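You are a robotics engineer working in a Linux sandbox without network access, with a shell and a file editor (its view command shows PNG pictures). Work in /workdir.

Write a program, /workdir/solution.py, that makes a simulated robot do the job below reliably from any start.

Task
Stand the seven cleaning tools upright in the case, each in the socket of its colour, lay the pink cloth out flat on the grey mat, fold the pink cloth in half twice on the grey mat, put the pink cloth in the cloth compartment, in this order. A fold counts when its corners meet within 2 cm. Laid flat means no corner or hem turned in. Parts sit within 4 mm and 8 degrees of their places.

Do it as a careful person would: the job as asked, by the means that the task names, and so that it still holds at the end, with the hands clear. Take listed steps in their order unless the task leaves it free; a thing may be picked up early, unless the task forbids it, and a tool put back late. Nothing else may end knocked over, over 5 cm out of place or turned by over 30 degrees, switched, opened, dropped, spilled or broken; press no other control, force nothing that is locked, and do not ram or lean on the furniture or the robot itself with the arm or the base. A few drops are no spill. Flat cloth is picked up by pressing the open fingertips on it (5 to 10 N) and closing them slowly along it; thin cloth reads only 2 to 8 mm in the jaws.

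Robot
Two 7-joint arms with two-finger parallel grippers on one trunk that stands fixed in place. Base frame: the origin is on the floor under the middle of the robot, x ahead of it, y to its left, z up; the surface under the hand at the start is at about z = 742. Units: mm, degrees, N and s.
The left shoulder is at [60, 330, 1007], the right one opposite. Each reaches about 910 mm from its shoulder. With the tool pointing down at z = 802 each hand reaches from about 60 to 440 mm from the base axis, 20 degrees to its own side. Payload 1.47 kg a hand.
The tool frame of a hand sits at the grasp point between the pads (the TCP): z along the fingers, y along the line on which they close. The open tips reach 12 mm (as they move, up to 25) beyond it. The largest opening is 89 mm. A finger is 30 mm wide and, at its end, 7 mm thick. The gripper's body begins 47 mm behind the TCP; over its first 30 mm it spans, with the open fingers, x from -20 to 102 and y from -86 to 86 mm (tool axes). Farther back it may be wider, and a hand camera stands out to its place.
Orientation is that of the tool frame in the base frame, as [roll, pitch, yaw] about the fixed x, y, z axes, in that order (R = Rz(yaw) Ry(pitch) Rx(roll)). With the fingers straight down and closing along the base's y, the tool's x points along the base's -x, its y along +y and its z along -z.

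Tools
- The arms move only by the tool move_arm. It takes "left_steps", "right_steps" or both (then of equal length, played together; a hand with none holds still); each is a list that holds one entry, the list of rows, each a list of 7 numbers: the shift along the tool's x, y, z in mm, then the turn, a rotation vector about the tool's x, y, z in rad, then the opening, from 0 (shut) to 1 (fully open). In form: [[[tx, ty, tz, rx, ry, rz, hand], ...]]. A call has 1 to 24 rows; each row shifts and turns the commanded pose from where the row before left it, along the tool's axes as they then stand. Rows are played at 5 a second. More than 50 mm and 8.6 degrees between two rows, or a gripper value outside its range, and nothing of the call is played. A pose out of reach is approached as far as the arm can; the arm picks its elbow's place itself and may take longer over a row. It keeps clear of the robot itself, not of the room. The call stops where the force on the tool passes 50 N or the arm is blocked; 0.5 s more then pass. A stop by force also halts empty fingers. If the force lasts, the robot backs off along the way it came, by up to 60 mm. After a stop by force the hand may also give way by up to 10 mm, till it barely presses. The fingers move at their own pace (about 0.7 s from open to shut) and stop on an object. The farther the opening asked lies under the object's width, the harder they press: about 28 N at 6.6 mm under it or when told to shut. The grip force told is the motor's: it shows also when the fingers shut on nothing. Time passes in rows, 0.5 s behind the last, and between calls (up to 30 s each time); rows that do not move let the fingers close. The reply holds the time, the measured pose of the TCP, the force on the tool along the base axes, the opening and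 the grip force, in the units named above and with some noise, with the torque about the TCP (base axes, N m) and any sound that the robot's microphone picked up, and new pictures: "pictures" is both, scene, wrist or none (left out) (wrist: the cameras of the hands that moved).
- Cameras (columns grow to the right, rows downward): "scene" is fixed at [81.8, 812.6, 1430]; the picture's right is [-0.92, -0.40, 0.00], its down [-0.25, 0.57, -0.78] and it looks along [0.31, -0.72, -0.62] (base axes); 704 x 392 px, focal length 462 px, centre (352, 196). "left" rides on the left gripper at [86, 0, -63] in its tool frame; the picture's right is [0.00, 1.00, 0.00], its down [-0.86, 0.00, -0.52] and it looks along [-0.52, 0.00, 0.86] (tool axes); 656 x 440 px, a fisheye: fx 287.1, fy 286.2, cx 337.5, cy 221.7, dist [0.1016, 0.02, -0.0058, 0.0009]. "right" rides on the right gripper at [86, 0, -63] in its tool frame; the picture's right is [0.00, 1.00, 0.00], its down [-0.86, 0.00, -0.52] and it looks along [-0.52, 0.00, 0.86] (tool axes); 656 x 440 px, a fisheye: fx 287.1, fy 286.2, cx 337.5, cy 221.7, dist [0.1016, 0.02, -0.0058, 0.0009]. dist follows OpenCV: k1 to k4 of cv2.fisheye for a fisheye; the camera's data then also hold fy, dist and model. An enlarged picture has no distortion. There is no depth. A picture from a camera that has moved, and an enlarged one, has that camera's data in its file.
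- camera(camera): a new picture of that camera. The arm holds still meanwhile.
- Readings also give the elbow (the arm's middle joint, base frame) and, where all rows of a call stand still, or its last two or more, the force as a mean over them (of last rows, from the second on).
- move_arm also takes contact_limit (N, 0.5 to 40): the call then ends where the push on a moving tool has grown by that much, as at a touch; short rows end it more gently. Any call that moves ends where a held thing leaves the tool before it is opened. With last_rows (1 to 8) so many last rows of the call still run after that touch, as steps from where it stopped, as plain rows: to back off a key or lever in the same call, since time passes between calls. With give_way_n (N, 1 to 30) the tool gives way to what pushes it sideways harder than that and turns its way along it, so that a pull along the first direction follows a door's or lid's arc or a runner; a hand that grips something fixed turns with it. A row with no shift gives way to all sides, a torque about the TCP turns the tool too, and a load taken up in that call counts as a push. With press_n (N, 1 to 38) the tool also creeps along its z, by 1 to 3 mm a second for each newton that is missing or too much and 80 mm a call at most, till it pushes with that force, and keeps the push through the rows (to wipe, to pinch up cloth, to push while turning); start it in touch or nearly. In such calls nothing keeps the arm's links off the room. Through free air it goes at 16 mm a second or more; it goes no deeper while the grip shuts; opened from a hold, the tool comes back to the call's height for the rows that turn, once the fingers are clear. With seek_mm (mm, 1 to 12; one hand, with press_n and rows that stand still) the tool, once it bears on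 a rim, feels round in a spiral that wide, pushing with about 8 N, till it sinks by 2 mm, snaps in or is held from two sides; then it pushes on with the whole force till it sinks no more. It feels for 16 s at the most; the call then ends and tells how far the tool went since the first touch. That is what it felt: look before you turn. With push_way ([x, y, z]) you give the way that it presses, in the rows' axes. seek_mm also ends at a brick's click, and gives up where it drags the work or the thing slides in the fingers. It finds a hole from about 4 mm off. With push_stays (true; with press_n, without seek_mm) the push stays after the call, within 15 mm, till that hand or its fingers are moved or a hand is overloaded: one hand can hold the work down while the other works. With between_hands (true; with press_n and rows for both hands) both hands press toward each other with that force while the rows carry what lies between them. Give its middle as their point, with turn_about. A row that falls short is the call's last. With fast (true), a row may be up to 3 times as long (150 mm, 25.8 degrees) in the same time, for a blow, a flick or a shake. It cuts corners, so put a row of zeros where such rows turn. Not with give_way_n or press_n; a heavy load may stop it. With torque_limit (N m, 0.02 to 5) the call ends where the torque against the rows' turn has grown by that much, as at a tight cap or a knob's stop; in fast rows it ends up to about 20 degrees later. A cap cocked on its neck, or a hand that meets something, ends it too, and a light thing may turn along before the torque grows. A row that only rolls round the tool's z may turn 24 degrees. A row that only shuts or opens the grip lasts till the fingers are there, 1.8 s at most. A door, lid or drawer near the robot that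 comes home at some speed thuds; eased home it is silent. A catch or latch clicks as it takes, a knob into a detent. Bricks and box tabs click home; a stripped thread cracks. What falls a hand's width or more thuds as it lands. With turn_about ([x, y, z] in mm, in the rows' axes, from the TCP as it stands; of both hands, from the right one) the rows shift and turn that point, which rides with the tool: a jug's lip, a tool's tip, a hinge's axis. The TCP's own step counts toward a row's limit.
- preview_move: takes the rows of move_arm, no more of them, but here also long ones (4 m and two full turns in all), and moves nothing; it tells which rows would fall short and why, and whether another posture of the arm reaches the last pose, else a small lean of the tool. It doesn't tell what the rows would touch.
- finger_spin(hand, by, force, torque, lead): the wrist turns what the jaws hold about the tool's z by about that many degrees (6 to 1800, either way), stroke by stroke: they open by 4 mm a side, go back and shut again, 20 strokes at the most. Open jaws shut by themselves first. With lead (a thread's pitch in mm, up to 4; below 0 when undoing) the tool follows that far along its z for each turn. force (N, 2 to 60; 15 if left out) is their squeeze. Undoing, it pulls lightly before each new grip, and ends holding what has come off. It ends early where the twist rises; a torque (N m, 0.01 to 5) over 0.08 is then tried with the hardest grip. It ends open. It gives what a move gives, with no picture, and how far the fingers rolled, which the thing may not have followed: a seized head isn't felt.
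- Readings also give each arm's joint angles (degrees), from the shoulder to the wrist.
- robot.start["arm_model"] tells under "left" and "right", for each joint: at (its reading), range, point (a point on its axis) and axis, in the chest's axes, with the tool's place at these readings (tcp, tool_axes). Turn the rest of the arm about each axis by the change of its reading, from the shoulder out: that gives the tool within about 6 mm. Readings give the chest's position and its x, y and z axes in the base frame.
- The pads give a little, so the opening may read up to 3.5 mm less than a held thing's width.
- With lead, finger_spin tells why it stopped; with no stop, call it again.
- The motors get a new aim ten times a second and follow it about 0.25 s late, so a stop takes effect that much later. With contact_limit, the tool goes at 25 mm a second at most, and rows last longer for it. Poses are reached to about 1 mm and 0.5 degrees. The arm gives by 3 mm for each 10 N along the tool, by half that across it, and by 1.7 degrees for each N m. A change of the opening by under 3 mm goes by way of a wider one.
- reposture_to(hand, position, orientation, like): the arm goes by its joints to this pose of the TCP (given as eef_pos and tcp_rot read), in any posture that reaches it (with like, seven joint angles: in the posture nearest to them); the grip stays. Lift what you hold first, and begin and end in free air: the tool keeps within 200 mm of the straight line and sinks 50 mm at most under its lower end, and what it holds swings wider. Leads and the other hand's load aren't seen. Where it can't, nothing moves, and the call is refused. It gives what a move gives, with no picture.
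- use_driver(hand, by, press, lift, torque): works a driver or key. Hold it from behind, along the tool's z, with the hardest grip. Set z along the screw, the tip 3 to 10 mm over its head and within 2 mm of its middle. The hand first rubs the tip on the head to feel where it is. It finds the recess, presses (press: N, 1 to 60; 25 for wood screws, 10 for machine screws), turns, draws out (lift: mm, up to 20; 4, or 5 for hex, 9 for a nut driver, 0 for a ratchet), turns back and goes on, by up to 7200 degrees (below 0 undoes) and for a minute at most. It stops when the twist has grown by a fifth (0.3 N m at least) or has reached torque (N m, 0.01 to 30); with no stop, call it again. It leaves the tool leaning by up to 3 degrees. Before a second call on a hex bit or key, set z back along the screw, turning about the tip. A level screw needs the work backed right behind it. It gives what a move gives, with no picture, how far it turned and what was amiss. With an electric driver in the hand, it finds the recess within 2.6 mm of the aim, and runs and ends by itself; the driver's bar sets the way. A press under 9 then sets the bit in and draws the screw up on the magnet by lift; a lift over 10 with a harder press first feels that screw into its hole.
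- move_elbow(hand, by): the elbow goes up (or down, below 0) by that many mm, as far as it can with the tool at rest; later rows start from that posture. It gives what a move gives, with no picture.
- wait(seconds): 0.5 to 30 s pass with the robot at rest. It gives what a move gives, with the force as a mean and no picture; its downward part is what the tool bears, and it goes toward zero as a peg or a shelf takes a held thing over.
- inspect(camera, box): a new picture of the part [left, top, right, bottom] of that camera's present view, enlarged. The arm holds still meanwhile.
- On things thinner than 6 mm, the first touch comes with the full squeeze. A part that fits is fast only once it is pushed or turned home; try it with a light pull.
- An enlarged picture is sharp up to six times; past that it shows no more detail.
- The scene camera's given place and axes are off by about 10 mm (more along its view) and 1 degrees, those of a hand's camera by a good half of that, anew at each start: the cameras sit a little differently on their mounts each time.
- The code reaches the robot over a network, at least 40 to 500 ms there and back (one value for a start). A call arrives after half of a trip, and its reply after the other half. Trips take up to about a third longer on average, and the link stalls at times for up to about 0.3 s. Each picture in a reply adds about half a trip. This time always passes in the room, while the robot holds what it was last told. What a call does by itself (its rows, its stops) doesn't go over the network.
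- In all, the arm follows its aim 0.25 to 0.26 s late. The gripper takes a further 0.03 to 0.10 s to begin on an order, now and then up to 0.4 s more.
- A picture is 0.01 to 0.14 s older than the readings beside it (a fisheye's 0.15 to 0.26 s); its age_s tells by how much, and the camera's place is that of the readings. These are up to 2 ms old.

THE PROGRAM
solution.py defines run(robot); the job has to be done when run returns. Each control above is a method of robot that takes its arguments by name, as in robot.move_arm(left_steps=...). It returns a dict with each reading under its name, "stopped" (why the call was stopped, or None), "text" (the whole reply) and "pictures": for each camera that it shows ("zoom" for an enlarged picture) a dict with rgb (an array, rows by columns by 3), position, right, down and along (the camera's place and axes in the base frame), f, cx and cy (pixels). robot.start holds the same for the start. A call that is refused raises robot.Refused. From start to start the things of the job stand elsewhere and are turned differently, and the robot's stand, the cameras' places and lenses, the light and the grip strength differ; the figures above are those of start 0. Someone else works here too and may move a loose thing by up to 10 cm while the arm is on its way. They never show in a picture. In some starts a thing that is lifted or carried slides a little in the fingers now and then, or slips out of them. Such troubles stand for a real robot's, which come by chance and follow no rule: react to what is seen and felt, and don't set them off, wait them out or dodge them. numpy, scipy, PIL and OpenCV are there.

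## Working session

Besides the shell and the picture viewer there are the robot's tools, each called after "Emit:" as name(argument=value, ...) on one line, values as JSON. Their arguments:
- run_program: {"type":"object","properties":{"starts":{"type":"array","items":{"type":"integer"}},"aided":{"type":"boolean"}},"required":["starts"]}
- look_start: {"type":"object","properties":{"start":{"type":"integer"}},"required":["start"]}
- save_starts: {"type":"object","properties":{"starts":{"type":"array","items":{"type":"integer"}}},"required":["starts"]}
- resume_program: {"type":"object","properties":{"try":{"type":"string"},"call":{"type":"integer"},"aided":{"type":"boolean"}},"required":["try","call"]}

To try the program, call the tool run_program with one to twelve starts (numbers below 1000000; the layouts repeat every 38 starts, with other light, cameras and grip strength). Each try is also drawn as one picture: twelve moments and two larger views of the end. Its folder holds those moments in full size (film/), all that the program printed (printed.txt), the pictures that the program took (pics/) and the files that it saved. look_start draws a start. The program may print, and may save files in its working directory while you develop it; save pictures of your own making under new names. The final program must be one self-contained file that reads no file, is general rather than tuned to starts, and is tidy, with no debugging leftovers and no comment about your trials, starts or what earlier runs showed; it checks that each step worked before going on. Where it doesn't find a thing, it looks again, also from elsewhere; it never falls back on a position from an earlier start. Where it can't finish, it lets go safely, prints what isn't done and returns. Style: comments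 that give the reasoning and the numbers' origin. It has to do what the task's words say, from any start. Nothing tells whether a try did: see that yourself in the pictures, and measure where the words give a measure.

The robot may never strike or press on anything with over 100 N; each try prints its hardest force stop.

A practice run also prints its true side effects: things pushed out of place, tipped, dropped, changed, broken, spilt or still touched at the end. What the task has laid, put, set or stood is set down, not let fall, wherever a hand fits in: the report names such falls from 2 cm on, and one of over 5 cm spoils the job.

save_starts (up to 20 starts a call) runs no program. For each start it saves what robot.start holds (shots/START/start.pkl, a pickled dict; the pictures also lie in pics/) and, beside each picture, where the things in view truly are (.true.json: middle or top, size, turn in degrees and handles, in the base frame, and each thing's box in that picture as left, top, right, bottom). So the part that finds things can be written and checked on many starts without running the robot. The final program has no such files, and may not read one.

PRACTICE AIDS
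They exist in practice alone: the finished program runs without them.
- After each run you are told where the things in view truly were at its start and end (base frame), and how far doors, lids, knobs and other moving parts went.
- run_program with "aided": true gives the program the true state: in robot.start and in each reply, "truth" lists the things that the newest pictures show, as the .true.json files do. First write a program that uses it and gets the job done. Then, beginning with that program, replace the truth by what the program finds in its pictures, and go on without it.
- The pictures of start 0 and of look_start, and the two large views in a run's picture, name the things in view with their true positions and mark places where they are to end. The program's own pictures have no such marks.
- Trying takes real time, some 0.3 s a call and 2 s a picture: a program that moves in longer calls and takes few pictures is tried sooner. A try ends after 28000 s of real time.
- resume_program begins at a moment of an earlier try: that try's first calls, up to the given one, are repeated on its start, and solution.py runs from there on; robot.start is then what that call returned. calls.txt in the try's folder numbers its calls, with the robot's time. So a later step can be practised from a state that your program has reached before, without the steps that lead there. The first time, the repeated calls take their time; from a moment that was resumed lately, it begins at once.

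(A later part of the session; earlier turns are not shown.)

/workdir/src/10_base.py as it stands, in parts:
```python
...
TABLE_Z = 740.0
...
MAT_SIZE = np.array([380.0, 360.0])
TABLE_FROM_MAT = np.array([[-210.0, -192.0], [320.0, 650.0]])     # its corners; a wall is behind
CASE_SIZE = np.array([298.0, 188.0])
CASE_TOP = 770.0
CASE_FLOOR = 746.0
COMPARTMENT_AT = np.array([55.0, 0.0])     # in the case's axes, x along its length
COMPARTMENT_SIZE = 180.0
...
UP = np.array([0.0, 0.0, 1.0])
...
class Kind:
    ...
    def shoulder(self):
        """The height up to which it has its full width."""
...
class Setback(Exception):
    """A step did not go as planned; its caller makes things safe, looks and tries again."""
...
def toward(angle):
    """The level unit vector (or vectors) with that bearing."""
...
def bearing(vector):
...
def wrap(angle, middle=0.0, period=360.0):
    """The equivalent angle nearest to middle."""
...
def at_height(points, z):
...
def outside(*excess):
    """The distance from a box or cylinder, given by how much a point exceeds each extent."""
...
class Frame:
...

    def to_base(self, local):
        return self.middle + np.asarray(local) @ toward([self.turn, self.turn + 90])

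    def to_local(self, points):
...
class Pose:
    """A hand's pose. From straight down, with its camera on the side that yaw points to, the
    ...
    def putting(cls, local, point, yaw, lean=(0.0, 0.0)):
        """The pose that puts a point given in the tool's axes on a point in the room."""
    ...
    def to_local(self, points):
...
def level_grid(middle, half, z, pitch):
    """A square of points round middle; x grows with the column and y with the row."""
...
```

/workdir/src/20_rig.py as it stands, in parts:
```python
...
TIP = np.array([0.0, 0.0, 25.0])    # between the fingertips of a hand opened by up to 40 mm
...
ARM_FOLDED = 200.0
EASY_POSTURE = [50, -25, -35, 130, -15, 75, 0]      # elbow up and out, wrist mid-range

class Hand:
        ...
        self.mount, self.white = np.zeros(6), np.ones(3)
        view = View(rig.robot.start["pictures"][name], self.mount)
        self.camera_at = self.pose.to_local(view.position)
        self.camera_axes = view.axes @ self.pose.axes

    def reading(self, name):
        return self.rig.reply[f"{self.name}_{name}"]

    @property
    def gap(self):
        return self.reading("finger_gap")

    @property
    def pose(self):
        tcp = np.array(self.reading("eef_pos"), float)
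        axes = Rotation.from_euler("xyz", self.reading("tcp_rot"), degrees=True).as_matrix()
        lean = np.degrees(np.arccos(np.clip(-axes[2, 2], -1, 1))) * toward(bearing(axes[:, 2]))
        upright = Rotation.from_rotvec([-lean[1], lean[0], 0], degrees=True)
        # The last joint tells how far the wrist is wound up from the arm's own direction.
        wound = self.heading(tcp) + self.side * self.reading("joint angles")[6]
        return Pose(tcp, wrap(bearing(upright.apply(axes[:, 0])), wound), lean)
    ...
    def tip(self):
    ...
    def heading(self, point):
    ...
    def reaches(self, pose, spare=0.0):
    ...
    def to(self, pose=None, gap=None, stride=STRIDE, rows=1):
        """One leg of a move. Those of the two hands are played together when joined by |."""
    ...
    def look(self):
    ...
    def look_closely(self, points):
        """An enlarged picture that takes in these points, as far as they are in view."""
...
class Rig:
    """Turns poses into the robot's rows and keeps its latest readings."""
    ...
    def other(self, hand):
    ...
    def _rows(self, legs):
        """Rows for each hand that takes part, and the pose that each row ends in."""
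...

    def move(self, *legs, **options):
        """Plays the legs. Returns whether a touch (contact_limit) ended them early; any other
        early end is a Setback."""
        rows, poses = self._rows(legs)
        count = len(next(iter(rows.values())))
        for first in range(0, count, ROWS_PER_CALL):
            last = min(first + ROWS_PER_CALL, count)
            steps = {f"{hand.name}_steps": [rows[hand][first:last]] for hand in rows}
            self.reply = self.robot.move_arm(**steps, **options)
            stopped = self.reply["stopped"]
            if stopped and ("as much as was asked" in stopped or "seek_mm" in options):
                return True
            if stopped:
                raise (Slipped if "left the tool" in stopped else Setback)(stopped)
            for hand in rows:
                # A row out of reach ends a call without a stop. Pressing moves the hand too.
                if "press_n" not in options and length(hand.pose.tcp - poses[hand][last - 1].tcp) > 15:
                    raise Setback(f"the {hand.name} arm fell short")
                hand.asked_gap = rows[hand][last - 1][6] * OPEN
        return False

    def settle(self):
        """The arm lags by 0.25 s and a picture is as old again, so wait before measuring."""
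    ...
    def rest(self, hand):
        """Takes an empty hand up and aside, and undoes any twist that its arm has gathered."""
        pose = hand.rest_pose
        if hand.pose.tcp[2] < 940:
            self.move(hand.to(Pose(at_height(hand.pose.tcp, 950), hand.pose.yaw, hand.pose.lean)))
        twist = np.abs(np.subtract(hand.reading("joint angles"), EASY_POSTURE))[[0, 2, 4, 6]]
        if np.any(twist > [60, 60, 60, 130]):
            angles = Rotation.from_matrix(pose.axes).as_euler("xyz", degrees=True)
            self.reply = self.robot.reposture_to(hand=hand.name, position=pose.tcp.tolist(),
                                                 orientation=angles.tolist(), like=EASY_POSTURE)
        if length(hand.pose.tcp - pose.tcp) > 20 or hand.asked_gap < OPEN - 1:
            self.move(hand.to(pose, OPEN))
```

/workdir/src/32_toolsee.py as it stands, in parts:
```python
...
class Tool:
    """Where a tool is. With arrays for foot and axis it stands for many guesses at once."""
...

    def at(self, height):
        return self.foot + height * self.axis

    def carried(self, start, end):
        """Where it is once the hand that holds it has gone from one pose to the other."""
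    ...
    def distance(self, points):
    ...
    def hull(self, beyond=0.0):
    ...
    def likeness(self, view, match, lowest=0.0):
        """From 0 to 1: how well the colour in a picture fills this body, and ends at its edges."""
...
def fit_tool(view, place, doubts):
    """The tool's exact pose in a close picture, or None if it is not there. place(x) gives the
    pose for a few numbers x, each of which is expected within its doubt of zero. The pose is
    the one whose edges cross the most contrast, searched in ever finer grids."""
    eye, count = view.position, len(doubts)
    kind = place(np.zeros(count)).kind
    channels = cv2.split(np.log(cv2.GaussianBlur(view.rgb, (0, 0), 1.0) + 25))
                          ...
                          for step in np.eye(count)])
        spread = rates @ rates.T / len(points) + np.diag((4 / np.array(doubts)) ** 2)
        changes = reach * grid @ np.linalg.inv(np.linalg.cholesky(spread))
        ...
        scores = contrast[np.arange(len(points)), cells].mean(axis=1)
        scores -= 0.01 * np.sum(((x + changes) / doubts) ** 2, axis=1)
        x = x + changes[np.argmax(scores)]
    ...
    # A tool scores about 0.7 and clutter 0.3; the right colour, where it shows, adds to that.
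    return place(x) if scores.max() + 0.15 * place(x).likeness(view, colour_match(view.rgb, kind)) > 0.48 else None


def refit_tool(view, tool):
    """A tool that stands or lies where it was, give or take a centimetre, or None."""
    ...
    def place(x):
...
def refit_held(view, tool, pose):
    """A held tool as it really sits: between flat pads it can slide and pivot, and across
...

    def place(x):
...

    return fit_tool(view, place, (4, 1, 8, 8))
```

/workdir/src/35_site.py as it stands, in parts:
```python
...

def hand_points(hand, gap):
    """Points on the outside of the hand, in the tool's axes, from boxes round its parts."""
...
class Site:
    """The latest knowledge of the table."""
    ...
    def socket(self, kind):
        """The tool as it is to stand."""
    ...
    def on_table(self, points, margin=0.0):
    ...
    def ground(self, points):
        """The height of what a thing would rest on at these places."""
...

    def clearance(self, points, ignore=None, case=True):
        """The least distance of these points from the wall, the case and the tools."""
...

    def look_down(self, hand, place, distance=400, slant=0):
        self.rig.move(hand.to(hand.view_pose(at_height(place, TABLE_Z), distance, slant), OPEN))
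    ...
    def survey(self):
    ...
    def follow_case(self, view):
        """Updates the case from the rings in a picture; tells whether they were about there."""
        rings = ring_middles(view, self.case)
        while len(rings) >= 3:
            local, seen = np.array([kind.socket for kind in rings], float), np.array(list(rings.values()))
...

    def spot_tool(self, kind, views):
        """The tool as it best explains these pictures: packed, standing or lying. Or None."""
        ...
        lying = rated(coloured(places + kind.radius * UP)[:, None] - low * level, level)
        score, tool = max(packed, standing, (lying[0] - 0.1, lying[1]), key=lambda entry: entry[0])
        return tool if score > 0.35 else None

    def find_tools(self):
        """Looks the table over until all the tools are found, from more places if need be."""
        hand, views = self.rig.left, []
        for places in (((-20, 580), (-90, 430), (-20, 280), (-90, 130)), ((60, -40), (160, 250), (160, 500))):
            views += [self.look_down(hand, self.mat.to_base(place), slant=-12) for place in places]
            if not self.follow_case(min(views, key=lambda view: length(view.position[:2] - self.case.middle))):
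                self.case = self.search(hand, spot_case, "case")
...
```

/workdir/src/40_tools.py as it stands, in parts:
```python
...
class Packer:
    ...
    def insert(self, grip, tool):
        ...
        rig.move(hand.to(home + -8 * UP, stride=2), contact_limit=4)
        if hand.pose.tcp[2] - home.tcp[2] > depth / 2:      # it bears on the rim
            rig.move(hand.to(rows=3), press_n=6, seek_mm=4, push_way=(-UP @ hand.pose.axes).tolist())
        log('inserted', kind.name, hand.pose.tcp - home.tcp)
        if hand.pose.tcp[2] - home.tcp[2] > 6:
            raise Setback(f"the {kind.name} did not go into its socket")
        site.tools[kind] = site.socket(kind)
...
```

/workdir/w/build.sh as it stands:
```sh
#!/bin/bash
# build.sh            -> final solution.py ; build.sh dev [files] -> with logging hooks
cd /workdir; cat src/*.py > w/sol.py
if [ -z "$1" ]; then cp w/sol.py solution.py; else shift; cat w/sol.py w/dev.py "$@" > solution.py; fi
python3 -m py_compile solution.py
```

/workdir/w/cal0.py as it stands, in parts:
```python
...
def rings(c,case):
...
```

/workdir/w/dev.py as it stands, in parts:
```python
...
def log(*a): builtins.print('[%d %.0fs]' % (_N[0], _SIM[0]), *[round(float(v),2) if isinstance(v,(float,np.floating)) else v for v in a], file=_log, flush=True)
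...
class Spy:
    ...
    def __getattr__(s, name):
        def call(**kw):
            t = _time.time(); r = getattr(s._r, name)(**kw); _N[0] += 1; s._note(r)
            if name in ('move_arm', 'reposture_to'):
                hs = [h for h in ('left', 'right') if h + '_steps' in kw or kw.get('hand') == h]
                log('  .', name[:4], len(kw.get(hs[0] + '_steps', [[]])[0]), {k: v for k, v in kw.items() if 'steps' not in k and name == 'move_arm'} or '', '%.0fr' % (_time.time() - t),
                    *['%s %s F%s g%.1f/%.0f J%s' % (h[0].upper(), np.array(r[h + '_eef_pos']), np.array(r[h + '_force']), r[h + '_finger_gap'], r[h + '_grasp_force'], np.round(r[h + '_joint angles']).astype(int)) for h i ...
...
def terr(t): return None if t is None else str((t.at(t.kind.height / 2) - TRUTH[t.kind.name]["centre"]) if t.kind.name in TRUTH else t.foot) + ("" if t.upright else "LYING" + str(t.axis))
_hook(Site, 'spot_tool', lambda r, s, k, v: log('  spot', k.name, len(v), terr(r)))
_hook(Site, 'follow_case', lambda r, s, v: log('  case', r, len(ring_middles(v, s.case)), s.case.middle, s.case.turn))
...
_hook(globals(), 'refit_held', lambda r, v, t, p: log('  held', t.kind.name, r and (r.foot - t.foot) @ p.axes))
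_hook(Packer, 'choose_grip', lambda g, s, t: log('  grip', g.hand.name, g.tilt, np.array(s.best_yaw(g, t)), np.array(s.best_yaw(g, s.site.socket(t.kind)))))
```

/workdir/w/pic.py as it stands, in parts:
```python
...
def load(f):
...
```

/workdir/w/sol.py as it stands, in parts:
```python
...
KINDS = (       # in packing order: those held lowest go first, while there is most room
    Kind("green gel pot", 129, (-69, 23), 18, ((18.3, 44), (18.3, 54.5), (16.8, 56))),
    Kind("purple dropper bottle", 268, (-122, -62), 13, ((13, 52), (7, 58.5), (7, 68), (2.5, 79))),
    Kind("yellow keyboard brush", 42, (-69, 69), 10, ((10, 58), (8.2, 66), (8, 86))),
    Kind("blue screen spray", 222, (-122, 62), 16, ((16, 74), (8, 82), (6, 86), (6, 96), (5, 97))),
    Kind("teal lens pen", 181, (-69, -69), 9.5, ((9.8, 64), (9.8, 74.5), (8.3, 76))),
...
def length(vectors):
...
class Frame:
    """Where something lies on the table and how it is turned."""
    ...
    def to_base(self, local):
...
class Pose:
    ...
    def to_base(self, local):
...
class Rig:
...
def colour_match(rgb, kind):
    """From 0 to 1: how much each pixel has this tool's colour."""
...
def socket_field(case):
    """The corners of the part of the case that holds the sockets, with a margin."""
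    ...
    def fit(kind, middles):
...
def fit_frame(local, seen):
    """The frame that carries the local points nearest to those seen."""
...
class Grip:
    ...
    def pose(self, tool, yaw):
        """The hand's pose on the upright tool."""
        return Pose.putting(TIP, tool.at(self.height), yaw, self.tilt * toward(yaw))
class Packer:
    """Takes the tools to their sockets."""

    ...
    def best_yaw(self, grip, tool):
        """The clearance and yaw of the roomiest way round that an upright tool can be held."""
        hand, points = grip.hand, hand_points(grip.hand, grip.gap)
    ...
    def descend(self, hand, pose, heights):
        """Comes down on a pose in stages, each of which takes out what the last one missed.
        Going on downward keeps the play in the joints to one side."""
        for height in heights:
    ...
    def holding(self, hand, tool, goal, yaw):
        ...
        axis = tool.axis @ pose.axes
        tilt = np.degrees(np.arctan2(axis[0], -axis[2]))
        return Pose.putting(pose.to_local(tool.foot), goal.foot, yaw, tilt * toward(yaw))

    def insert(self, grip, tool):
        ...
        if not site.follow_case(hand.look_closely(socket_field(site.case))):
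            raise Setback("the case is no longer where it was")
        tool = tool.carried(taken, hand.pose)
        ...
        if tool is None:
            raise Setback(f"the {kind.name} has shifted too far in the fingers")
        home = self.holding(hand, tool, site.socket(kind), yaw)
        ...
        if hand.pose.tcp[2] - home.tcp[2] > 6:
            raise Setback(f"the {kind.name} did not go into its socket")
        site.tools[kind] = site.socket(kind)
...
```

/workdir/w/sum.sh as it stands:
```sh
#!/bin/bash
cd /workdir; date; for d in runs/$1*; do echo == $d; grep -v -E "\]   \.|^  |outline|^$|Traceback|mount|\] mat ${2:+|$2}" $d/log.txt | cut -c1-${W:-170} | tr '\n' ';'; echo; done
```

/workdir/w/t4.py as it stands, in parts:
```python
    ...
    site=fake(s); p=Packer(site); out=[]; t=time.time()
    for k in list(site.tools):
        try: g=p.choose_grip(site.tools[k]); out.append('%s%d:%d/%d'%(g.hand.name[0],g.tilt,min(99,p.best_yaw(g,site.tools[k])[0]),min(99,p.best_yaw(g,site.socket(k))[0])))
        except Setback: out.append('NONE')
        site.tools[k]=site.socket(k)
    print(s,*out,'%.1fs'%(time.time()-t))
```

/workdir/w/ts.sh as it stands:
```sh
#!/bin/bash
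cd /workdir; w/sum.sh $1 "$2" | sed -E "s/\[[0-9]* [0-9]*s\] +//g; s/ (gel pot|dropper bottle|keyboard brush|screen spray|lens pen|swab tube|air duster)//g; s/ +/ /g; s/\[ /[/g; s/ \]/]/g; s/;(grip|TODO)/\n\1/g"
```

```bash
cd /workdir && python3 - <<'E'
s=open('src/32_toolsee.py').read()
s=s.replace("np.diag((4 / np.array(doubts)) ** 2)","0.16 * np.eye(count)").replace("0.01 * np.sum(((x + changes) / doubts) ** 2, axis=1)","0.025 * np.sum(np.log1p(((x + changes) / doubts) ** 2), axis=1)").replace("(4, 1, 8, 8)","(1, 1.5, 3, 1)").replace("each of which is expected within","each of which is mostly within")
s=s.replace("0.15 * place(x).likeness(view, colour_match(view.rgb, kind)) > 0.48","0.2 * place(x).likeness(view, colour_match(view.rgb, kind)) > 0.45")
open('src/32_toolsee.py','w').write(s)
s=open('src/20_rig.py').read()
s=s.replace('''        rows, poses = self._rows(legs)
        count''','''        if not options:
            self._raise_elbows(legs)
        rows, poses = self._rows(legs)
        count''').replace('''    def move(self, *legs''','''    def _raise_elbows(self, legs):
        """Move by move an elbow sags outward. Reaching out from there would wind the shoulder
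        up to its stop, so the elbow is raised before a long move."""
        for hand in self.hands:
            goals = [leg[hand][0] for leg in legs if hand in leg and leg[hand][0]]
            _, lift, sag = hand.reading("joint angles")[:3]
            if (any(length(goal.tcp - hand.pose.tcp) > 100 for goal in goals)
                    and 40 < abs(sag) < (175 if lift > 0 else 90)):
                self.reply = self.robot.move_elbow(hand=hand.name, by=200)

    def move(self, *legs''').replace("EASY_POSTURE = [50, -25, -35, 130, -15, 75, 0]      # elbow up and out","EASY_POSTURE = [-20, -27, 0, 130, 0, 75, 0]     # elbow up").replace("twist > [60, 60, 60, 130]","twist > [120, 90, 70, 130]")
open('src/20_rig.py','w').write(s)
s=open('src/35_site.py').read()
a=s.index('        while len(rings) >= 3:'); b=s.index('    def spot_tool')
s=s[:a]+'''        while rings:
            local, seen = np.array([kind.socket for kind in rings], float), np.array(list(rings.values()))
            # One or two rings can only confirm the case's place and trim it a little.
            shift = np.clip((seen - self.case.to_base(local)).mean(axis=0), -3, 3)
            case = fit_frame(local, seen) if len(rings) > 2 else Frame(self.case.middle + shift, self.case.turn)
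            errors = length(case.to_base(local) - seen)
            if errors.max() < 0.8:
                packed = [kind for kind in KINDS if self.packed(kind)]
                self.case = case
                self.tools.update({kind: self.socket(kind) for kind in packed})
                return True
            del rings[list(rings)[np.argmax(errors)]]
        return False

'''+s[b:]
open('src/35_site.py','w').write(s)
s=open('src/40_tools.py').read()
s=s.replace('''> depth / 2:      # it bears on the rim
            rig.move(hand.to(rows=3), press_n=6,''','''> 6:      # it bears on the rim or binds
            rig.move(hand.to(rows=3), press_n=8,''').replace('''home.tcp[2] > 6:
            raise''','''home.tcp[2] > depth / 2:
            raise''')
open('src/40_tools.py','w').write(s)
E
sed -i "s/if name in ('move_arm', 'reposture_to')/if name in ('move_arm', 'reposture_to', 'move_elbow')/; s/name\[:4\]/name[-5:]/" w/dev.py; w/build.sh dev w/exp2.py
```

```text
(no output)
```

Emit:
run_program(starts=[4,13,11], aided=true)

```text
start 4: the program ran to its end; ended at 307 s after 201 calls; force stops 0; side effects: none; picture: runs/013_start4/film.png
truly, at the start (base frame, mm): black kit case middle [718.0, 302.0, 755.0], turned 44.0 degrees; blue screen spray middle [492.0, 196.0, 788.0], turned 156.0 degrees; red air duster middle [598.0, 531.0, 792.0], turned 18.0 degrees; purple dropper bottle middle [480.0, 323.0, 779.0], turned -3.0 degrees; yellow keyboard brush middle [434.0, 333.0, 783.0], turned -75.0 degrees; green gel pot middle [496.0, 499.0, 768.0], turned 178.0 degrees; orange swab tube middle [497.0, 370.0, 782.0], turned 173.0 degrees; teal lens pen middle [446.0, 446.0, 778.0], turned 94.0 degrees; pink cloth middle [662.0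, -2.0, 762.0], its own corners [[577.0, 43.0, 750.0], [634.0, -9.0, 743.0], [624.0, -56.0, 754.0], [714.0, 90.0, 743.0]], 24% lying open; grey mat top [610.0, -55.0, 742.0], turned -90.0 degrees; cloth compartment top [757.0, 340.0, 746.0], turned 44.0 degrees
truly, at the end (base frame, mm): black kit case middle [718.0, 302.0, 755.0], turned 44.0 degrees; blue screen spray middle [587.0, 263.0, 794.0], turned -178.0 degrees; red air duster middle [631.0, 217.0, 798.0], turned -23.0 degrees; purple dropper bottle middle [673.0, 171.0, 785.0], turned -50.0 degrees; yellow keyboard brush middle [621.0, 304.0, 789.0], turned -118.0 degrees; green gel pot middle [652.0, 270.0, 774.0], turned 127.0 degrees; orange swab tube middle [686.0, 234.0, 788.0], turned 135.0 degrees; teal lens pen middle [715.0, 205.0, 784.0], turned 66.0 degrees; pink cloth middle [662.0, -2.0, 762.0], its own corners [[577.0, 43.0, 750.0], [634.0, -9.0, 743.0], [624.0, -56.0, 754.0], [714.0, 90.0, 743.0]], 24% lying open; grey mat top [610.0, -55.0, 742.0], turned -90.0 degrees; cloth compartment top [757.0, 340.0, 746.0], turned 44.0 degrees

start 13: the program ran to its end; ended at 309 s after 193 calls; force stops 0; side effects: none; picture: runs/013_start13/film.png
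truly, at the start (base frame, mm): black kit case middle [453.0, 232.0, 755.0], turned 76.0 degrees; blue screen spray middle [208.0, 323.0, 788.0], turned -143.0 degrees; red air duster middle [268.0, 383.0, 792.0], turned 92.0 degrees; purple dropper bottle middle [267.0, -41.0, 781.0], turned 11.0 degrees; yellow keyboard brush middle [278.0, 230.0, 783.0], turned -114.0 degrees; green gel pot middle [246.0, 460.0, 768.0], turned -11.0 degrees; orange swab tube middle [226.0, 146.0, 782.0], turned 165.0 degrees; teal lens pen middle [368.0, 444.0, 778.0], turned -131.0 degrees; pink cloth middle [458.0, -181.0, 762.0], its own corners [[370.0, -141.0, 752.0], [430.0, -186.0, 743.0], [493.0, -313.0, 749.0], [516.0, -101.0, 743.0]], 32% lying open; grey mat top [410.0, -155.0, 742.0], turned -90.0 degrees; cloth compartment top [466.0, 285.0, 746.0], turned 76.0 degrees; light switch rocker middle [736.0, -330.0, 1143.0], turned to 7.0 degrees (shut -7.0, open 7.0)
truly, at the end (base frame, mm): black kit case middle [453.0, 232.0, 755.0], turned 76.0 degrees; blue screen spray middle [362.0, 129.0, 794.0], turned -164.0 degrees; red air duster middle [423.0, 114.0, 798.0], turned -154.0 degrees; purple dropper bottle middle [483.0, 98.0, 785.0], turned 44.0 degrees; yellow keyboard brush middle [369.0, 183.0, 789.0], turned 165.0 degrees; green gel pot middle [413.0, 170.0, 774.0], turned 66.0 degrees; orange swab tube middle [460.0, 159.0, 788.0], turned 97.0 degrees; teal lens pen middle [502.0, 147.0, 784.0], turned 146.0 degrees; pink cloth middle [458.0, -181.0, 762.0], its own corners [[370.0, -141.0, 752.0], [430.0, -186.0, 743.0], [493.0, -313.0, 749.0], [516.0, -101.0, 743.0]], 32% lying open; grey mat top [410.0, -155.0, 742.0], turned -90.0 degrees;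 cloth compartment top [466.0, 285.0, 746.0], turned 76.0 degrees; light switch rocker middle [736.0, -330.0, 1143.0], turned to 7.0 degrees (shut -7.0, open 7.0)
truly, parts that move: light switch rocker turns from -7 (shut) to 7 (open) degrees: 7 at the start, 7 to 7 on the way, 7 at the end

start 11: the program ran to its end; ended at 309 s after 187 calls; force stops 0; side effects: none; picture: runs/013_start11/film.png
truly, at the start (base frame, mm): black kit case middle [751.0, 428.0, 755.0], turned -96.0 degrees; blue screen spray middle [471.0, 376.0, 788.0], turned 94.0 degrees; red air duster middle [535.0, 472.0, 792.0], turned 56.0 degrees; purple dropper bottle middle [509.0, 177.0, 781.0], turned 13.0 degrees; yellow keyboard brush middle [451.0, 460.0, 783.0], turned -55.0 degrees; green gel pot middle [463.0, 653.0, 768.0], turned 159.0 degrees; orange swab tube middle [476.0, 262.0, 782.0], turned -103.0 degrees; teal lens pen middle [528.0, 329.0, 778.0], turned 57.0 degrees; pink cloth middle [613.0, 66.0, 763.0], its own corners [[540.0, 122.0, 769.0], [594.0, 78.0, 743.0], [584.0, 11.0, 776.0], [631.0, 164.0, 743.0]], 28% lying open; grey mat top [610.0, 45.0, 742.0], turned -90.0 degrees; cloth compartment top [746.0, 373.0, 746.0], turned -96.0 degrees
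truly, at the end (base frame, mm): black kit case middle [751.0, 428.0, 755.0], turned -96.0 degrees; blue screen spray middle [824.0, 544.0, 794.0], turned 111.0 degrees; red air duster middle [764.0, 550.0, 798.0], turned 65.0 degrees; purple dropper bottle middle [703.0, 555.0, 785.0], turned 52.0 degrees; yellow keyboard brush middle [827.0, 490.0, 789.0], turned -45.0 degrees; green gel pot middle [781.0, 494.0, 774.0], turned 134.0 degrees; orange swab tube middle [733.0, 500.0, 788.0], turned -86.0 degrees; teal lens pen middle [690.0, 503.0, 784.0], turned 89.0 degrees; pink cloth middle [613.0, 66.0, 763.0], its own corners [[540.0, 122.0, 769.0], [594.0, 78.0, 743.0], [584.0, 11.0, 776.0], [631.0, 164.0, 743.0]], 28% lying open; grey mat top [610.0, 45.0, 742.0], turned -90.0 degrees; cloth compartment top [746.0, 373.0, 746.0], turned -96.0 degrees
```

```bash
cd /workdir; w/ts.sh 013 "spot|off|refit|held"; grep -h elbow runs/013_start4/log.txt | head -3 | cut -c1-200;  grep -c -E "elbow|re_to" runs/013*/log.txt
```

```text
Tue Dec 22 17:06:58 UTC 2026
== runs/013_start11
case True 5 [751.5 427.9] -95.83
TODO 7
grip left 10 [106.7 38.8] [48.7 12.8];fit [-1.5 -0.9] 0.58 0.88;case True 5 [751.2 429.4] -95.84;fit [0.5 -1.4 0.9 -0.5] 0.69 0.87;inserted green [0.8 0. 2.2]
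grip left 0 [34.4 -19.5] [40.5 19.5];fit [3. 6.2] 0.61 0.99;case True 7 [751.2 429.1] -95.81;fit [-0.1 -1.1 -0.7 0.] 0.64 0.9;inserted purple [0.4 -0.1 0.2]
grip left 20 [28.2 -5.6] [4.6 3.8];fit [1.8 1.3] 0.83 0.49;case True 4 [751.1 429.7] -95.84;fit [-0.3 -1.2 -1. -0.3] 0.72 0.89;inserted yellow [0.3 0.2 0.5]
grip left 30 [43.8 -33.6] [8.2 -16.3];fit [2.8 0.6] 0.84 0.0;case True 3 [750.8 429.7] -95.78;fit [0.2 -1.3 -1. -0.1] 0.66 0.13;inserted blue [-0.1 0.6 1.9]
grip left 0 [36.6 -0.3] [14.5 31.6];fit [0.7 1.7] 0.72 1.0;case True 7 [751.4 429.1] -95.77;fit [-0.2 -0.7 0.3 -0.2] 0.65 0.92;inserted teal [0.2 -0.2 -0.5]
grip left 10 [141.3 -9.4] [15.2 6.2];fit [2.3 1.3] 0.6 0.97;case True 5 [751.1 429.2] -95.82;fit [-0.2 -1. 1.5 -0.3] 0.71 0.97;inserted orange [0.3 0.9 -1.1]
grip left 20 [111.5 16.6] [10. 25.4];fit [-1.8 1.5] 0.69 0.47;case True 3 [750.6 429.3] -95.9;fit [-0.2 -1.1 -1. -0.2] 0.72 0.43;inserted red [0.3 0.1 0.2];case True 2 [750.9 427.7] -95.9
TODO 1
grip left 0 [12.9 43.6] [8.3 131.4];SETBACK the left arm fell short;<run_path>.Setback: the left arm fell short;
== runs/013_start13
case True 6 [453.4 231.3] 75.44
TODO 7
grip left 20 [34.8 -77.5] [52. -0.3];fit [-3.7 0.1] 0.68 0.58;case True 5 [453. 232.] 75.56;fit [1.7 -0.3 -0.4 -0.2] 0.78 0.45;inserted green [-0.6 -0.8 1.5]
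grip left 0 [130.9 -61.5] [62. -28.7];fit [2.6 6.1] 0.41 0.98;case True 2 [453. 231.9] 75.56;fit [0.1 -0.1 0.2 -0.2] 0.67 0.89;inserted purple [0.3 0.3 -0.2]
grip right 0 [47. 68.9] [15.5 -13.1];fit [2.1 -0.4] 0.84 0.94;case True 4 [452.6 229.9] 75.39;fit [-0.5 1.6 0.6 0.4] 0.74 0.92;inserted yellow [0. 0.7 -0.]
grip right 0 [33.9 77.3] [22.4 56.6];fit [1.3 -3.8] 0.84 0.84;case True 6 [453.6 230.] 75.44;fit [-0. 1.4 -0.5 -0.2] 0.74 0.96;inserted blue [0. 0.4 0.1]
grip left 0 [70.5 20.4] [14. -62.6];fit [-1.5 -0.5] 0.75 1.0;case True 5 [453.2 231.8] 75.6;fit [0.2 -0.3 -0.4 -0.4] 0.81 0.89;inserted teal [-0.1 -0.1 0.6]
grip right 0 [65.7 70.9] [14.4 2.6];fit [1.7 -3.4] 0.7 0.99;case True 4 [452.7 230.3] 75.39;fit [0.4 1.8 1.2 0.2] 0.65 0.97;inserted orange [-0.5 1.2 -0.1]
grip left 20 [167.8 -97.1] [12.1 17.];fit [1.4 -1.9] 0.77 0.32;case True 5 [453.3 231.9] 75.53;fit [0.6 -0.1 0.2 -0.] 0.73 0.95;inserted red [0.3 0.1 -0.2];case True 5 [453.5 231.4] 75.27
TODO 0;
== runs/013_start4
case True 7 [717.2 303.4] 43.88
TODO 7
grip left 0 [26.3 45.7] [108.5 -5.6];fit [0.9 -2.6] 0.61 0.99;case True 5 [716.6 302.6] 43.93;fit [-1.7 -0.6 -1.3 -1.1] 0.69 0.86;inserted green [0.6 -1. 1.4]
grip left 0 [9.7 31.8] [37.3 -14.4];fit [3.4 -4.5] 0.62 0.97;case True 4 [716.3 302.5] 43.93;fit [-0.2 -0.2 0.9 -0.9] 0.62 0.86;inserted purple [-0.5 -1.3 -1.2]
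grip left 0 [31.3 0.7] [14.8 -42.6];fit [1.8 -0.6] 0.85 0.93;case True 4 [716.7 302.5] 43.88;fit [-1.2 0.6 -0.9 0.] 0.89 0.71;inserted yellow [-0.2 0.5 -0.2]
grip left 0 [76. -17.7] [14.5 8.7];fit [2.4 3.3] 0.79 0.76;case True 6 [716.6 302.8] 43.92;fit [0.1 -0.5 0.8 -0.2] 0.69 0.87;inserted blue [0.6 -0.1 0.4]
grip left 0 [32.3 17.] [14.2 -10.8];fit [-0.9 -1.5] 0.74 1.0;case True 3 [716.5 302.3] 43.94;fit [-0.3 -0.2 -1.4 -0.5] 0.72 0.9;inserted teal [-0.5 0.5 1.1]
grip left 0 [70.2 5.3] [15.5 -32.6];fit [-1. 1.] 0.62 1.0;case True 4 [716.6 302.7] 43.93;fit [0.2 0.2 -1. 0.] 0.73 0.76;inserted orange [-0.4 -1.1 0.8]
grip left 0 [157.1 21.] [11.6 -19.1];fit [1.2 -3.8] 0.75 0.98;case True 3 [716.5 302.5] 43.86;fit [0.1 0. 2.1 0.2] 0.79 0.96;inserted red [0.5 -0. 0.2];case True 4 [717.2 303.2] 43.91
TODO 1
grip left 0 [12.5 -14.5] [8.8 -86.3];fit [-1.9 0.1] 0.29 0.7;SETBACK the purple is no longer where it was;case True 4 [717.3 303.1] 43.89
TODO 0;
[19 32s]   . elbow 0  1r L [660.2 287.4 957.6] F[-1.2 -0.3  0.7] g88.9/0 J[-29  34  35  79   4  74 -99]  
[44 71s]   . elbow 0  1r L [ 590.   525.  1062.4] F[ 0.7 -0.2  0.8] g88.9/0 J[-57  17  44  86 -12  76   8]  
[48 76s]   . elbow 0  1r L [ 518.4  376.5 1059.8] F[-0.7 -0.3 -1. ] g88.9/0 J[-59 -12  48 111  10  72  -9]  
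runs/013_start11/log.txt:8
runs/013_start13/log.txt:9
runs/013_start4/log.txt:7
```

```bash
cd /workdir && grep " \. " runs/013_start11/log.txt | tail -1 | cut -c1-200; cat > src/40_tools.py <<'E'
# ------------------------------------------------------------------------------------------
# Packing the tools
# ------------------------------------------------------------------------------------------
SOCKET_DEPTH = CASE_TOP - CASE_FLOOR
SIDE_ROOM = 5.0     # between each open finger and the tool; neighbours stand from 18 mm away
GOOD_CLEARANCE = 4.0


@dataclass(frozen=True)
class Grip:
    """A way to hold a tool: the fingertips at a height on it, and the hand tilted from its axis
    toward the camera's side, about the line on which the fingers close."""
    hand: Hand
    kind: Kind
    tilt: float
    height: float

    @classmethod
    def for_packing(cls, hand, kind, tilt):
        """With 22 mm of the pads on the tool, as long as that leaves 5 mm over the case."""
        return cls(hand, kind, tilt, max(kind.shoulder - 22, SOCKET_DEPTH + 5 + corner_drop(tilt)))

    @property
    def gap(self):
        return 2 * (self.kind.radius + SIDE_ROOM)

    def pose(self, tool, yaw):
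        """The hand's pose on the upright tool."""
        return Pose.putting(TIP, tool.at(self.height), yaw, self.tilt * toward(yaw))


class Packer:
    """Takes the tools to their sockets."""

    def __init__(self, site):
        self.site, self.rig = site, site.rig
        self.loads = {}     # for a hand that holds a tool: the tool and the hand's pose as taken

    # -------------------------------------------------------------------------- planning
    def room(self, hand, pose, points, kind):
        """The hand's clearance at a pose on a tool, if it can get there and lift from there.
        The fingers are meant to come close to case and table, so 2 mm are enough for those."""
        if not (hand.reaches(pose) and hand.reaches(pose + 120 * UP)):
            return -np.inf
        points = pose.to_base(points)
        fixed = self.site.fixed_clearance(points)
        return min(self.site.tool_clearance(points, kind), fixed if fixed < 2 else np.inf)

    def best_yaw(self, grip, tool):
        """The clearance and yaw of the roomiest way round that an upright tool can be held."""
        points, options = hand_points(grip.hand, grip.gap), []
        for twist in range(-112, 113, 7):
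            yaw = grip.hand.heading(tool.foot) + twist
            room = self.room(grip.hand, grip.pose(tool, yaw), points, tool.kind)
            options.append((min(room, 14) - abs(twist) / 60, room, yaw))
        return max(options)[1:]

    def choose_grip(self, tool):
        """The straightest grip with room and reach both at the tool and at its socket (or else
        the roomiest), and its clearance."""
        options = []
        for tilt, hand in itertools.product((0, 10, 20, -10, 30, -20, 38, 46), self.rig.hands):
            grip = Grip.for_packing(hand, tool.kind, tilt)
            options.append((grip, min(self.best_yaw(grip, at)[0] for at in (tool, self.site.socket(tool.kind)))))
            if options[-1][1] >= GOOD_CLEARANCE:
                break
        return max(options, key=lambda option: option[1])

    def choose_order(self, kinds):
        """The usual order; but a hand that has to lean out over the near sockets to reach the
        far ones must fill those first."""
        site, known = self.site, self.site.tools

        def tightest(order):
            site.tools, rooms = dict(known), [GOOD_CLEARANCE]
            for kind in order:
                rooms += [self.choose_grip(known[kind])[1]] if known[kind].upright else []
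                site.tools[kind] = site.socket(kind)
            site.tools = known
            return min(rooms)

        def lateness(kind, weight):
            return KINDS.index(kind) - weight * length(site.socket(kind).foot - self.rig.left.shoulder)

        if tightest(kinds) >= GOOD_CLEARANCE:
            return kinds
        return max((sorted(kinds, key=lambda kind: lateness(kind, weight)) for weight in (0, 0.03, 0.1, 1)), key=tightest)

    def free_places(self, kind):
        """Places on the bare table with 40 mm of room round them, the roomiest first."""
        site = self.site
        places = level_grid(site.mat.to_base(TABLE_FROM_MAT.mean(axis=0)), 400, TABLE_Z, 40).reshape(-1, 3)
        places = places[site.on_table(places, 60) & (site.ground(places) == TABLE_Z)]
        rooms = np.array([min(site.tool_clearance(place[None], kind), site.case_distance(place[None])[0],
                              site.mat.to_local(place)[1] - MAT_SIZE[1] / 2) for place in places])
        return [places[index] for index in np.argsort(-rooms) if rooms[index] > 40 + kind.radius]

    def grips_on_lying(self, tool, leans):
        """Each (grip, pose) with room on a lying tool. The fingers lean toward its foot by one
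        of the given angles, with the camera toward its top (side 1) or toward its foot (-1)."""
        kind = tool.kind
        for (side, lean), share, hand in itertools.product(leans, (0.7, 0.5), self.rig.hands):
            grip = Grip(hand, kind, side * (90 - lean), share * kind.shoulder)
            fingers = -np.sin(np.radians(lean)) * tool.axis - np.cos(np.radians(lean)) * UP
            past_axis = (kind.radius - 3 - corner_drop(lean)) / -fingers[2]
            pose = Pose.putting(TIP, tool.at(grip.height) + past_axis * fingers,
                                bearing(side * tool.axis), -lean * tool.axis[:2])
            if self.room(hand, pose, hand_points(hand, grip.gap), kind) > 2:
                yield grip, pose

    # -------------------------------------------------------------------------- moving
    def descend(self, hand, pose, heights):
        """Comes down on a pose in stages, each of which takes out what the last one missed.
        Going on downward keeps the play in the joints to one side."""
        for height in heights:
            self.rig.move(hand.to(pose + height * UP, stride=12))

    def held(self, hand):
        tool, pose = self.loads[hand]
        return tool.carried(pose, hand.pose)

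    def take(self, grip, pose):
        """Takes a tool at about that pose. Someone may have moved it, or put another beside it,
        so the hand looks again from just above and feels its way down."""
        site, rig, hand, kind = self.site, self.rig, grip.hand, grip.kind
        rig.rest(rig.other(hand))
        expected = site.tools[kind]
        over = expected.hull()[:, 2].max() + 20 + corner_drop(length(pose.lean)) - pose.to_base(TIP)[2]
        site.travel(hand, pose + over * UP, grip.gap)
        rig.settle()
        site.check_neighbours(hand.look(), expected)
        tool = refit_tool(hand.look_closely(expected.hull(30)), expected)
        if tool is None:
            raise Setback(f"the {kind.name} is no longer where it was")
        pose = pose.moved_with(expected.frame, tool.frame)
        self.descend(hand, pose, (over - 8, over - 14))
        if rig.move(hand.to(pose, stride=4), contact_limit=4) and hand.pose.tcp[2] > pose.tcp[2] + 4:
            raise Setback(f"the fingers met something on their way to the {kind.name}")
        rig.move(hand.to(gap=2 * kind.radius - 8, rows=2), hand.to(rows=2))
        if abs(hand.gap - 2 * kind.radius) > 4:
            raise Setback(f"the {kind.name} is not between the fingers")
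        self.loads[hand] = tool.carried(pose, hand.pose), hand.pose
        del site.tools[kind]

    def release(self, hand):
        tool, gap = self.held(hand), hand.gap + 2 * SIDE_ROOM
        del self.loads[hand]
        self.rig.move(hand.to(gap=gap), hand.to(rows=2))
        self.rig.move(hand.to(hand.pose + (tool.hull()[:, 2].max() + 30 - hand.tip[2]) * UP, stride=12))

    def set_down(self, hand, pose):
        """Lowers a held tool until it bears on what is under it, and lets go."""
        self.site.travel(hand, pose + 25 * UP, load=self.held(hand).hull())
        self.rig.move(hand.to(pose + -10 * UP, stride=2), contact_limit=3)
        self.release(hand)

    def insert(self, grip):
        site, rig, hand, kind = self.site, self.rig, grip.hand, grip.kind
        yaw = self.best_yaw(grip, site.socket(kind))[1]
        site.travel(hand, grip.pose(site.socket(kind), yaw) + (SOCKET_DEPTH + 30) * UP, load=self.held(hand).hull())
        # Seen from the same place, rings and tool share the camera's errors, which so cancel.
        rig.settle()
        if not site.follow_case(hand.look_closely(socket_field(site.case))):
            raise Setback("the case is no longer where it was")
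        tool = refit_held(hand.look_closely(self.held(hand).hull(20)), self.held(hand), hand.pose)
        if tool is None:
            raise Setback(f"the {kind.name} has shifted too far in the fingers")
        axis = tool.axis @ hand.pose.axes
        tilt = np.degrees(np.arctan2(-axis[0], -axis[2]))
        home = Pose.putting(hand.pose.to_local(tool.foot), site.socket(kind).foot, yaw, -tilt * toward(yaw))
        self.descend(hand, home + SOCKET_DEPTH * UP, (20, 12, 6))
        rig.move(hand.to(home + -8 * UP, stride=2), contact_limit=4)
        if hand.pose.tcp[2] - home.tcp[2] > 6:      # it bears on the rim or binds
            rig.move(hand.to(rows=3), press_n=8, seek_mm=4, push_way=(-UP @ hand.pose.axes).tolist())
        log('inserted', kind.name, hand.pose.tcp - home.tcp)
        if hand.pose.tcp[2] - home.tcp[2] > SOCKET_DEPTH / 2:
            raise Setback(f"the {kind.name} did not go into its socket")
        self.release(hand)
        site.tools[kind] = site.socket(kind)

    def stand_up(self, tool):
        """Stands a fallen tool on a free place. The hand can't go level so near the table, so
        it takes the tool at a slant and makes the quarter turn through the vertical. Where
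        there is no room for that, the tool is first laid where there is."""
        kind, slants = tool.kind, ((1, 28), (-1, 45))
        places = self.free_places(kind)
        for (grip, pose), place in itertools.product(self.grips_on_lying(tool, slants), places):
            room, yaw = self.best_yaw(grip, Tool(kind, place, UP))
            if room > 3 * GOOD_CLEARANCE:
                self.take(grip, pose)
                foot = grip.hand.pose.to_local(self.held(grip.hand).foot)
                return self.set_down(grip.hand, Pose.putting(foot, place, yaw, grip.tilt * toward(yaw)))
        steep = list(itertools.product((1, -1), (0, 20, -20)))
        for (grip, pose), place, turn in itertools.product(self.grips_on_lying(tool, steep), places, range(0, 360, 45)):
            axis = at_height(toward(turn), 0)
            laid = Tool(kind, place + kind.radius * UP - kind.height / 2 * axis, axis)
            goal = pose.moved_with(tool.frame, laid.frame) + (laid.foot[2] - tool.foot[2]) * UP
            if (self.room(grip.hand, goal, hand_points(grip.hand, grip.gap), kind) > GOOD_CLEARANCE
                    and any(self.grips_on_lying(laid, slants))):
                self.take(grip, pose)
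                return self.set_down(grip.hand, goal)
        raise Setback(f"there is no way to stand the {kind.name} up")

    def let_go(self):
        """Puts back what a hand still holds, and takes the hands clear."""
        for hand in self.rig.hands:
            if hand in self.loads and hand.gap > hand.asked_gap + 3:
                self.set_down(hand, self.loads[hand][1])
            self.loads.pop(hand, None)
            if hand.tip[2] < TABLE_Z + 120:
                self.rig.move(hand.to(gap=max(hand.gap + 6, hand.asked_gap)), hand.to(hand.pose + 60 * UP, stride=12))
            self.rig.rest(hand)

    def step(self):
        """Looks the table over and packs what is loose. Tells whether all was packed already."""
        site = self.site
        site.find_tools()
        loose = [kind for kind in KINDS if kind in site.tools and not site.packed(kind)]
        if not loose and len(site.tools) < len(KINDS):
            raise Setback("not found: " + ", ".join(kind.name for kind in KINDS if kind not in site.tools))
        for kind in self.choose_order(loose):
            tool = site.tools[kind]
            if not tool.upright:
                self.stand_up(tool)
                break
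            grip, room = self.choose_grip(tool)
            if room <= 0:
                raise Setback(f"there is no room to pack the {kind.name}")
            self.take(grip, grip.pose(tool, self.best_yaw(grip, tool)[1]))
            self.insert(grip)
        return not loose


E
python3 - <<'E'
s=open('src/40_tools.py').read()
s=s.replace("np.arctan2(-axis[0], -axis[2])","np.arctan2(axis[0], -axis[2])").replace("yaw, -tilt * toward(yaw))\n        self.descend","yaw, tilt * toward(yaw))\n        self.descend")
open('src/40_tools.py','w').write(s)
s=open('src/10_base.py').read()
s=s.replace('''    def to_base(self, local):
        return self.tcp +''','''    def moved_with(self, start, end):
        """The same pose on a thing that has moved from one frame on the table to another."""
        turn = Frame(np.zeros(2), end.turn - start.turn)
        return Pose(at_height(end.to_base(start.to_local(self.tcp)), self.tcp[2]),
                    self.yaw + turn.turn, turn.to_base(self.lean))

    def to_base(self, local):
        return self.tcp +''')
open('src/10_base.py','w').write(s)
s=open('src/32_toolsee.py').read()
s=s.replace('''    def at(self, height):''','''    @property
    def frame(self):
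        return Frame(self.foot[:2], 0.0 if self.upright else bearing(self.axis))

    def at(self, height):''')
open('src/32_toolsee.py','w').write(s)
s=open('src/20_rig.py').read()
s=s.replace('''            _, lift, sag = hand.reading("joint angles")[:3]
            if (any(length(goal.tcp - hand.pose.tcp) > 100 for goal in goals)
                    and 40 < abs(sag) < (175 if lift > 0 else 90)):
''','''            lift, roll = np.radians(hand.reading("joint angles")[1:3])
            sag = np.degrees(np.arcsin(abs(np.sin(lift) * np.sin(roll))))
            wound_up = lift < 0 and np.cos(roll) < 0
            if sag > 20 and not wound_up and any(length(goal.tcp - hand.pose.tcp) > 100 for goal in goals):
''')
open('src/20_rig.py','w').write(s)
s=open('src/35_site.py').read()
s=s.replace('''def hand_points''','''def corner_drop(tilt):
    """How far a fingertip's corner lies under its middle when the hand is tilted edgeways."""
    return 15 * abs(np.sin(np.radians(tilt)))


def hand_points''')
a=s.index('    def clearance'); b=s.index('    def look_down')
s=s[:a]+'''    def case_distance(self, points):
        local = self.case.to_local(points)
        hollow = np.abs(local - COMPARTMENT_AT).max(axis=1) - COMPARTMENT_SIZE / 2
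        solid = outside(*(np.abs(local) - CASE_SIZE / 2).T, points[:, 2] - CASE_TOP)
        return np.maximum(solid, np.minimum(-hollow, points[:, 2] - CASE_FLOOR))

    def fixed_clearance(self, points):
        """The least distance of these points from the table, the wall and the case."""
        wall = TABLE_FROM_MAT[1, 0] - self.mat.to_local(points)[:, 0].max()
        return min(points[:, 2].min() - TABLE_Z, wall, self.case_distance(points).min())

    def tool_clearance(self, points, ignore=None):
        return min((tool.distance(points).min() for tool in self.tools.values() if tool.kind is not ignore),
                   default=np.inf)

    def clearance(self, points):
        return min(self.fixed_clearance(points), self.tool_clearance(points))

    def travel(self, hand, goal, gap=None, load=()):
        """Up, across and down, high enough to pass everything by 15 mm, also with the points
        of a load. The way across curves round the shoulder, where the arm can't go."""
        start = hand.pose
        points = np.concatenate([hand_points(hand, max(hand.gap, gap or 0)), start.to_local(np.reshape(load, (-1, 3)))])
        ends = [[hand.heading(pose.tcp), length((pose.tcp - hand.shoulder)[:2]),
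                 wrap(pose.yaw, hand.heading(pose.tcp)), *pose.lean] for pose in (start, goal)]
        for height in max(start.tcp[2], goal.tcp[2]) + np.arange(0, 170, 10):
            path = [Pose(at_height(hand.shoulder[:2] + radius * toward(heading), height), yaw, np.array(lean))
                    for heading, radius, yaw, *lean in np.linspace(*ends, 31)]
            if all(self.clearance(pose.to_base(points)) > 15 for pose in path):
                break
        self.rig.move(hand.to(path[0], stride=25))
        self.rig.move(*(hand.to(pose, gap) for pose in path[10::10]), hand.to(goal, stride=30))

'''+s[b:]
s=s.replace("score, tool = max(packed, standing, (lying[0] - 0.1, lying[1]), key=lambda entry: entry[0])\n        return tool if score > 0.35 else None","""# The more freedom a guess has, the better it has to fit.
        score, tool = max((1.5 * packed[0], self.socket(kind)), standing, (lying[0] - 0.1, lying[1]),
                          key=lambda entry: entry[0])
        return tool if score > least else None""").replace("def spot_tool(self, kind, views):","def spot_tool(self, kind, views, least=0.35):")
s=s.replace('''        hand, views = self.rig.left, []
''','''        hand, views = self.rig.left, []
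        self.rig.rest(self.rig.right)
        self.rig.rest(hand)
''')
s+='''    def check_neighbours(self, view, tool):
        """Makes sure that no other tool has been put near this one since the table was seen."""
        for kind, known in self.tools.items():
            if kind is not tool.kind and not self.packed(kind) and length(known.foot - tool.foot) < 220:
                seen = self.spot_tool(kind, [view, view], 0.7)
                if seen and seen.upright and length(seen.foot - known.foot) > 20 and refit_tool(view, seen):
                    raise Setback(f"the {kind.name} has been moved")


'''
s=s.replace("                return\n\n\n    def check","                return\n\n    def check")
open('src/35_site.py','w').write(s)
s=open('w/dev.py').read()
s=s.replace("lambda r, s, k, v: log('  spot', k.name, len(v), terr(r))","lambda r, s, k, v, *a: a or log('  spot', k.name, len(v), terr(r))").replace("lambda g, s, t: log('  grip', g.hand.name, g.tilt, np.array(s.best_yaw(g, t)), np.array(s.best_yaw(g, s.site.socket(t.kind))))","lambda g, s, t: None")
s+='''
def _pre(obj, name, before):
    f = getattr(obj, name)
    def g(*a, **k): before(*a, **k); return f(*a, **k)
    setattr(obj, name, g)
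_pre(Packer, 'take', lambda s, g, p: log('grip', g.kind.name, g.hand.name[0], g.tilt))
'''
open('w/dev.py','w').write(s)
s=open('w/t4.py').read()
s=s.replace("for k in list(site.tools):","for k in p.choose_order(list(site.tools)):").replace("try: g=p.choose_grip(site.tools[k]); out.append('%s%d:%d/%d'%(g.hand.name[0],g.tilt,min(99,p.best_yaw(g,site.tools[k])[0]),min(99,p.best_yaw(g,site.socket(k))[0])))","try: g,r=p.choose_grip(site.tools[k]); out.append('%s-%s%d:%.0f'%(k.name[0],g.hand.name[0],g.tilt,r) if r<7 else '')").replace("'%.1fs'%(time.time()-t))","end='|')")
open('w/t4.py','w').write(s)
E
cat > w/exp2.py <<'E'
def run(robot):
    rig=Rig(Spy(robot)); site=Site(rig); L,R=rig.hands
    try:
        site.survey(); p=Packer(site)
        if DROP:
            site.find_tools(); rng=np.random.default_rng(int(site.case.middle[0]))
            for k in rng.choice(KINDS,2,replace=False):
                g,_=p.choose_grip(site.tools[k]); p.take(g,g.pose(site.tools[k],p.best_yaw(g,site.tools[k])[1])); h=g.hand; q=h.pose
                rig.move(h.to(q+120*UP),h.to(Pose(at_height(q.tcp[:2]*.6+.4*site.case.middle,q.tcp[2]+120),q.yaw,(10,10)))); rig.move(h.to(h.pose+-50*UP)); rig.move(h.to(gap=50,rows=5)); p.loads.clear(); p.let_go(); site.find_tools()
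        for i in range(10):
            try:
                if p.step(): log('DONE'); break
            except Setback as e:
                log('SETBACK',e); p.let_go()
        p.let_go()
    except Exception:
        log(traceback.format_exc()); rig.robot.wait(seconds=2); rig.robot.camera(camera='left'); rig.robot.camera(camera='scene')
E
echo "DROP=1" > w/cfg.py; w/build.sh dev w/cfg.py w/exp2.py && python3 w/t4.py | tr -s ' '
```

```text
[184 306s]   . e_arm 14  6r L [ 681.4  526.6 1061.7] F[ 0.4 -0.4 -1. ] g36.0/0 J[-18  51   1  26  -1 103  22]  
0 |1 |2 |3 |4 |5 |6 |7 |8 |9 |10 |11 y-l20:7 |12 |13 |14 |15 |16 |17 |18 |19 |20 |21 |22 |23 |24 |25 g-l20:4 t-l20:5|26 |27 |28 |29 |30 |31 |32 |33 |34 |35 |36 |37 |
```

```bash
cd /workdir && python3 - <<'E'
s=open('src/35_site.py').read()
a=s.index('        ends = [[hand.heading'); b=s.index('            if all(self.clearance')
s=s[:a]+'''        for height in min(start.tcp[2], goal.tcp[2]) + np.arange(0, 190, 10):
            ends = [[hand.heading(pose.tcp), length((pose.tcp - hand.shoulder)[:2]), max(pose.tcp[2], height),
                     wrap(pose.yaw, hand.heading(pose.tcp)), *pose.lean] for pose in (start, goal)]
            path = [Pose(at_height(hand.shoulder[:2] + radius * toward(heading), z), yaw, np.array(lean))
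                    for heading, radius, z, yaw, *lean in np.linspace(*ends, 31)]
'''+s[b:]
open('src/35_site.py','w').write(s)
E
w/build.sh dev w/cfg.py w/exp2.py
```

```text
(no output)
```

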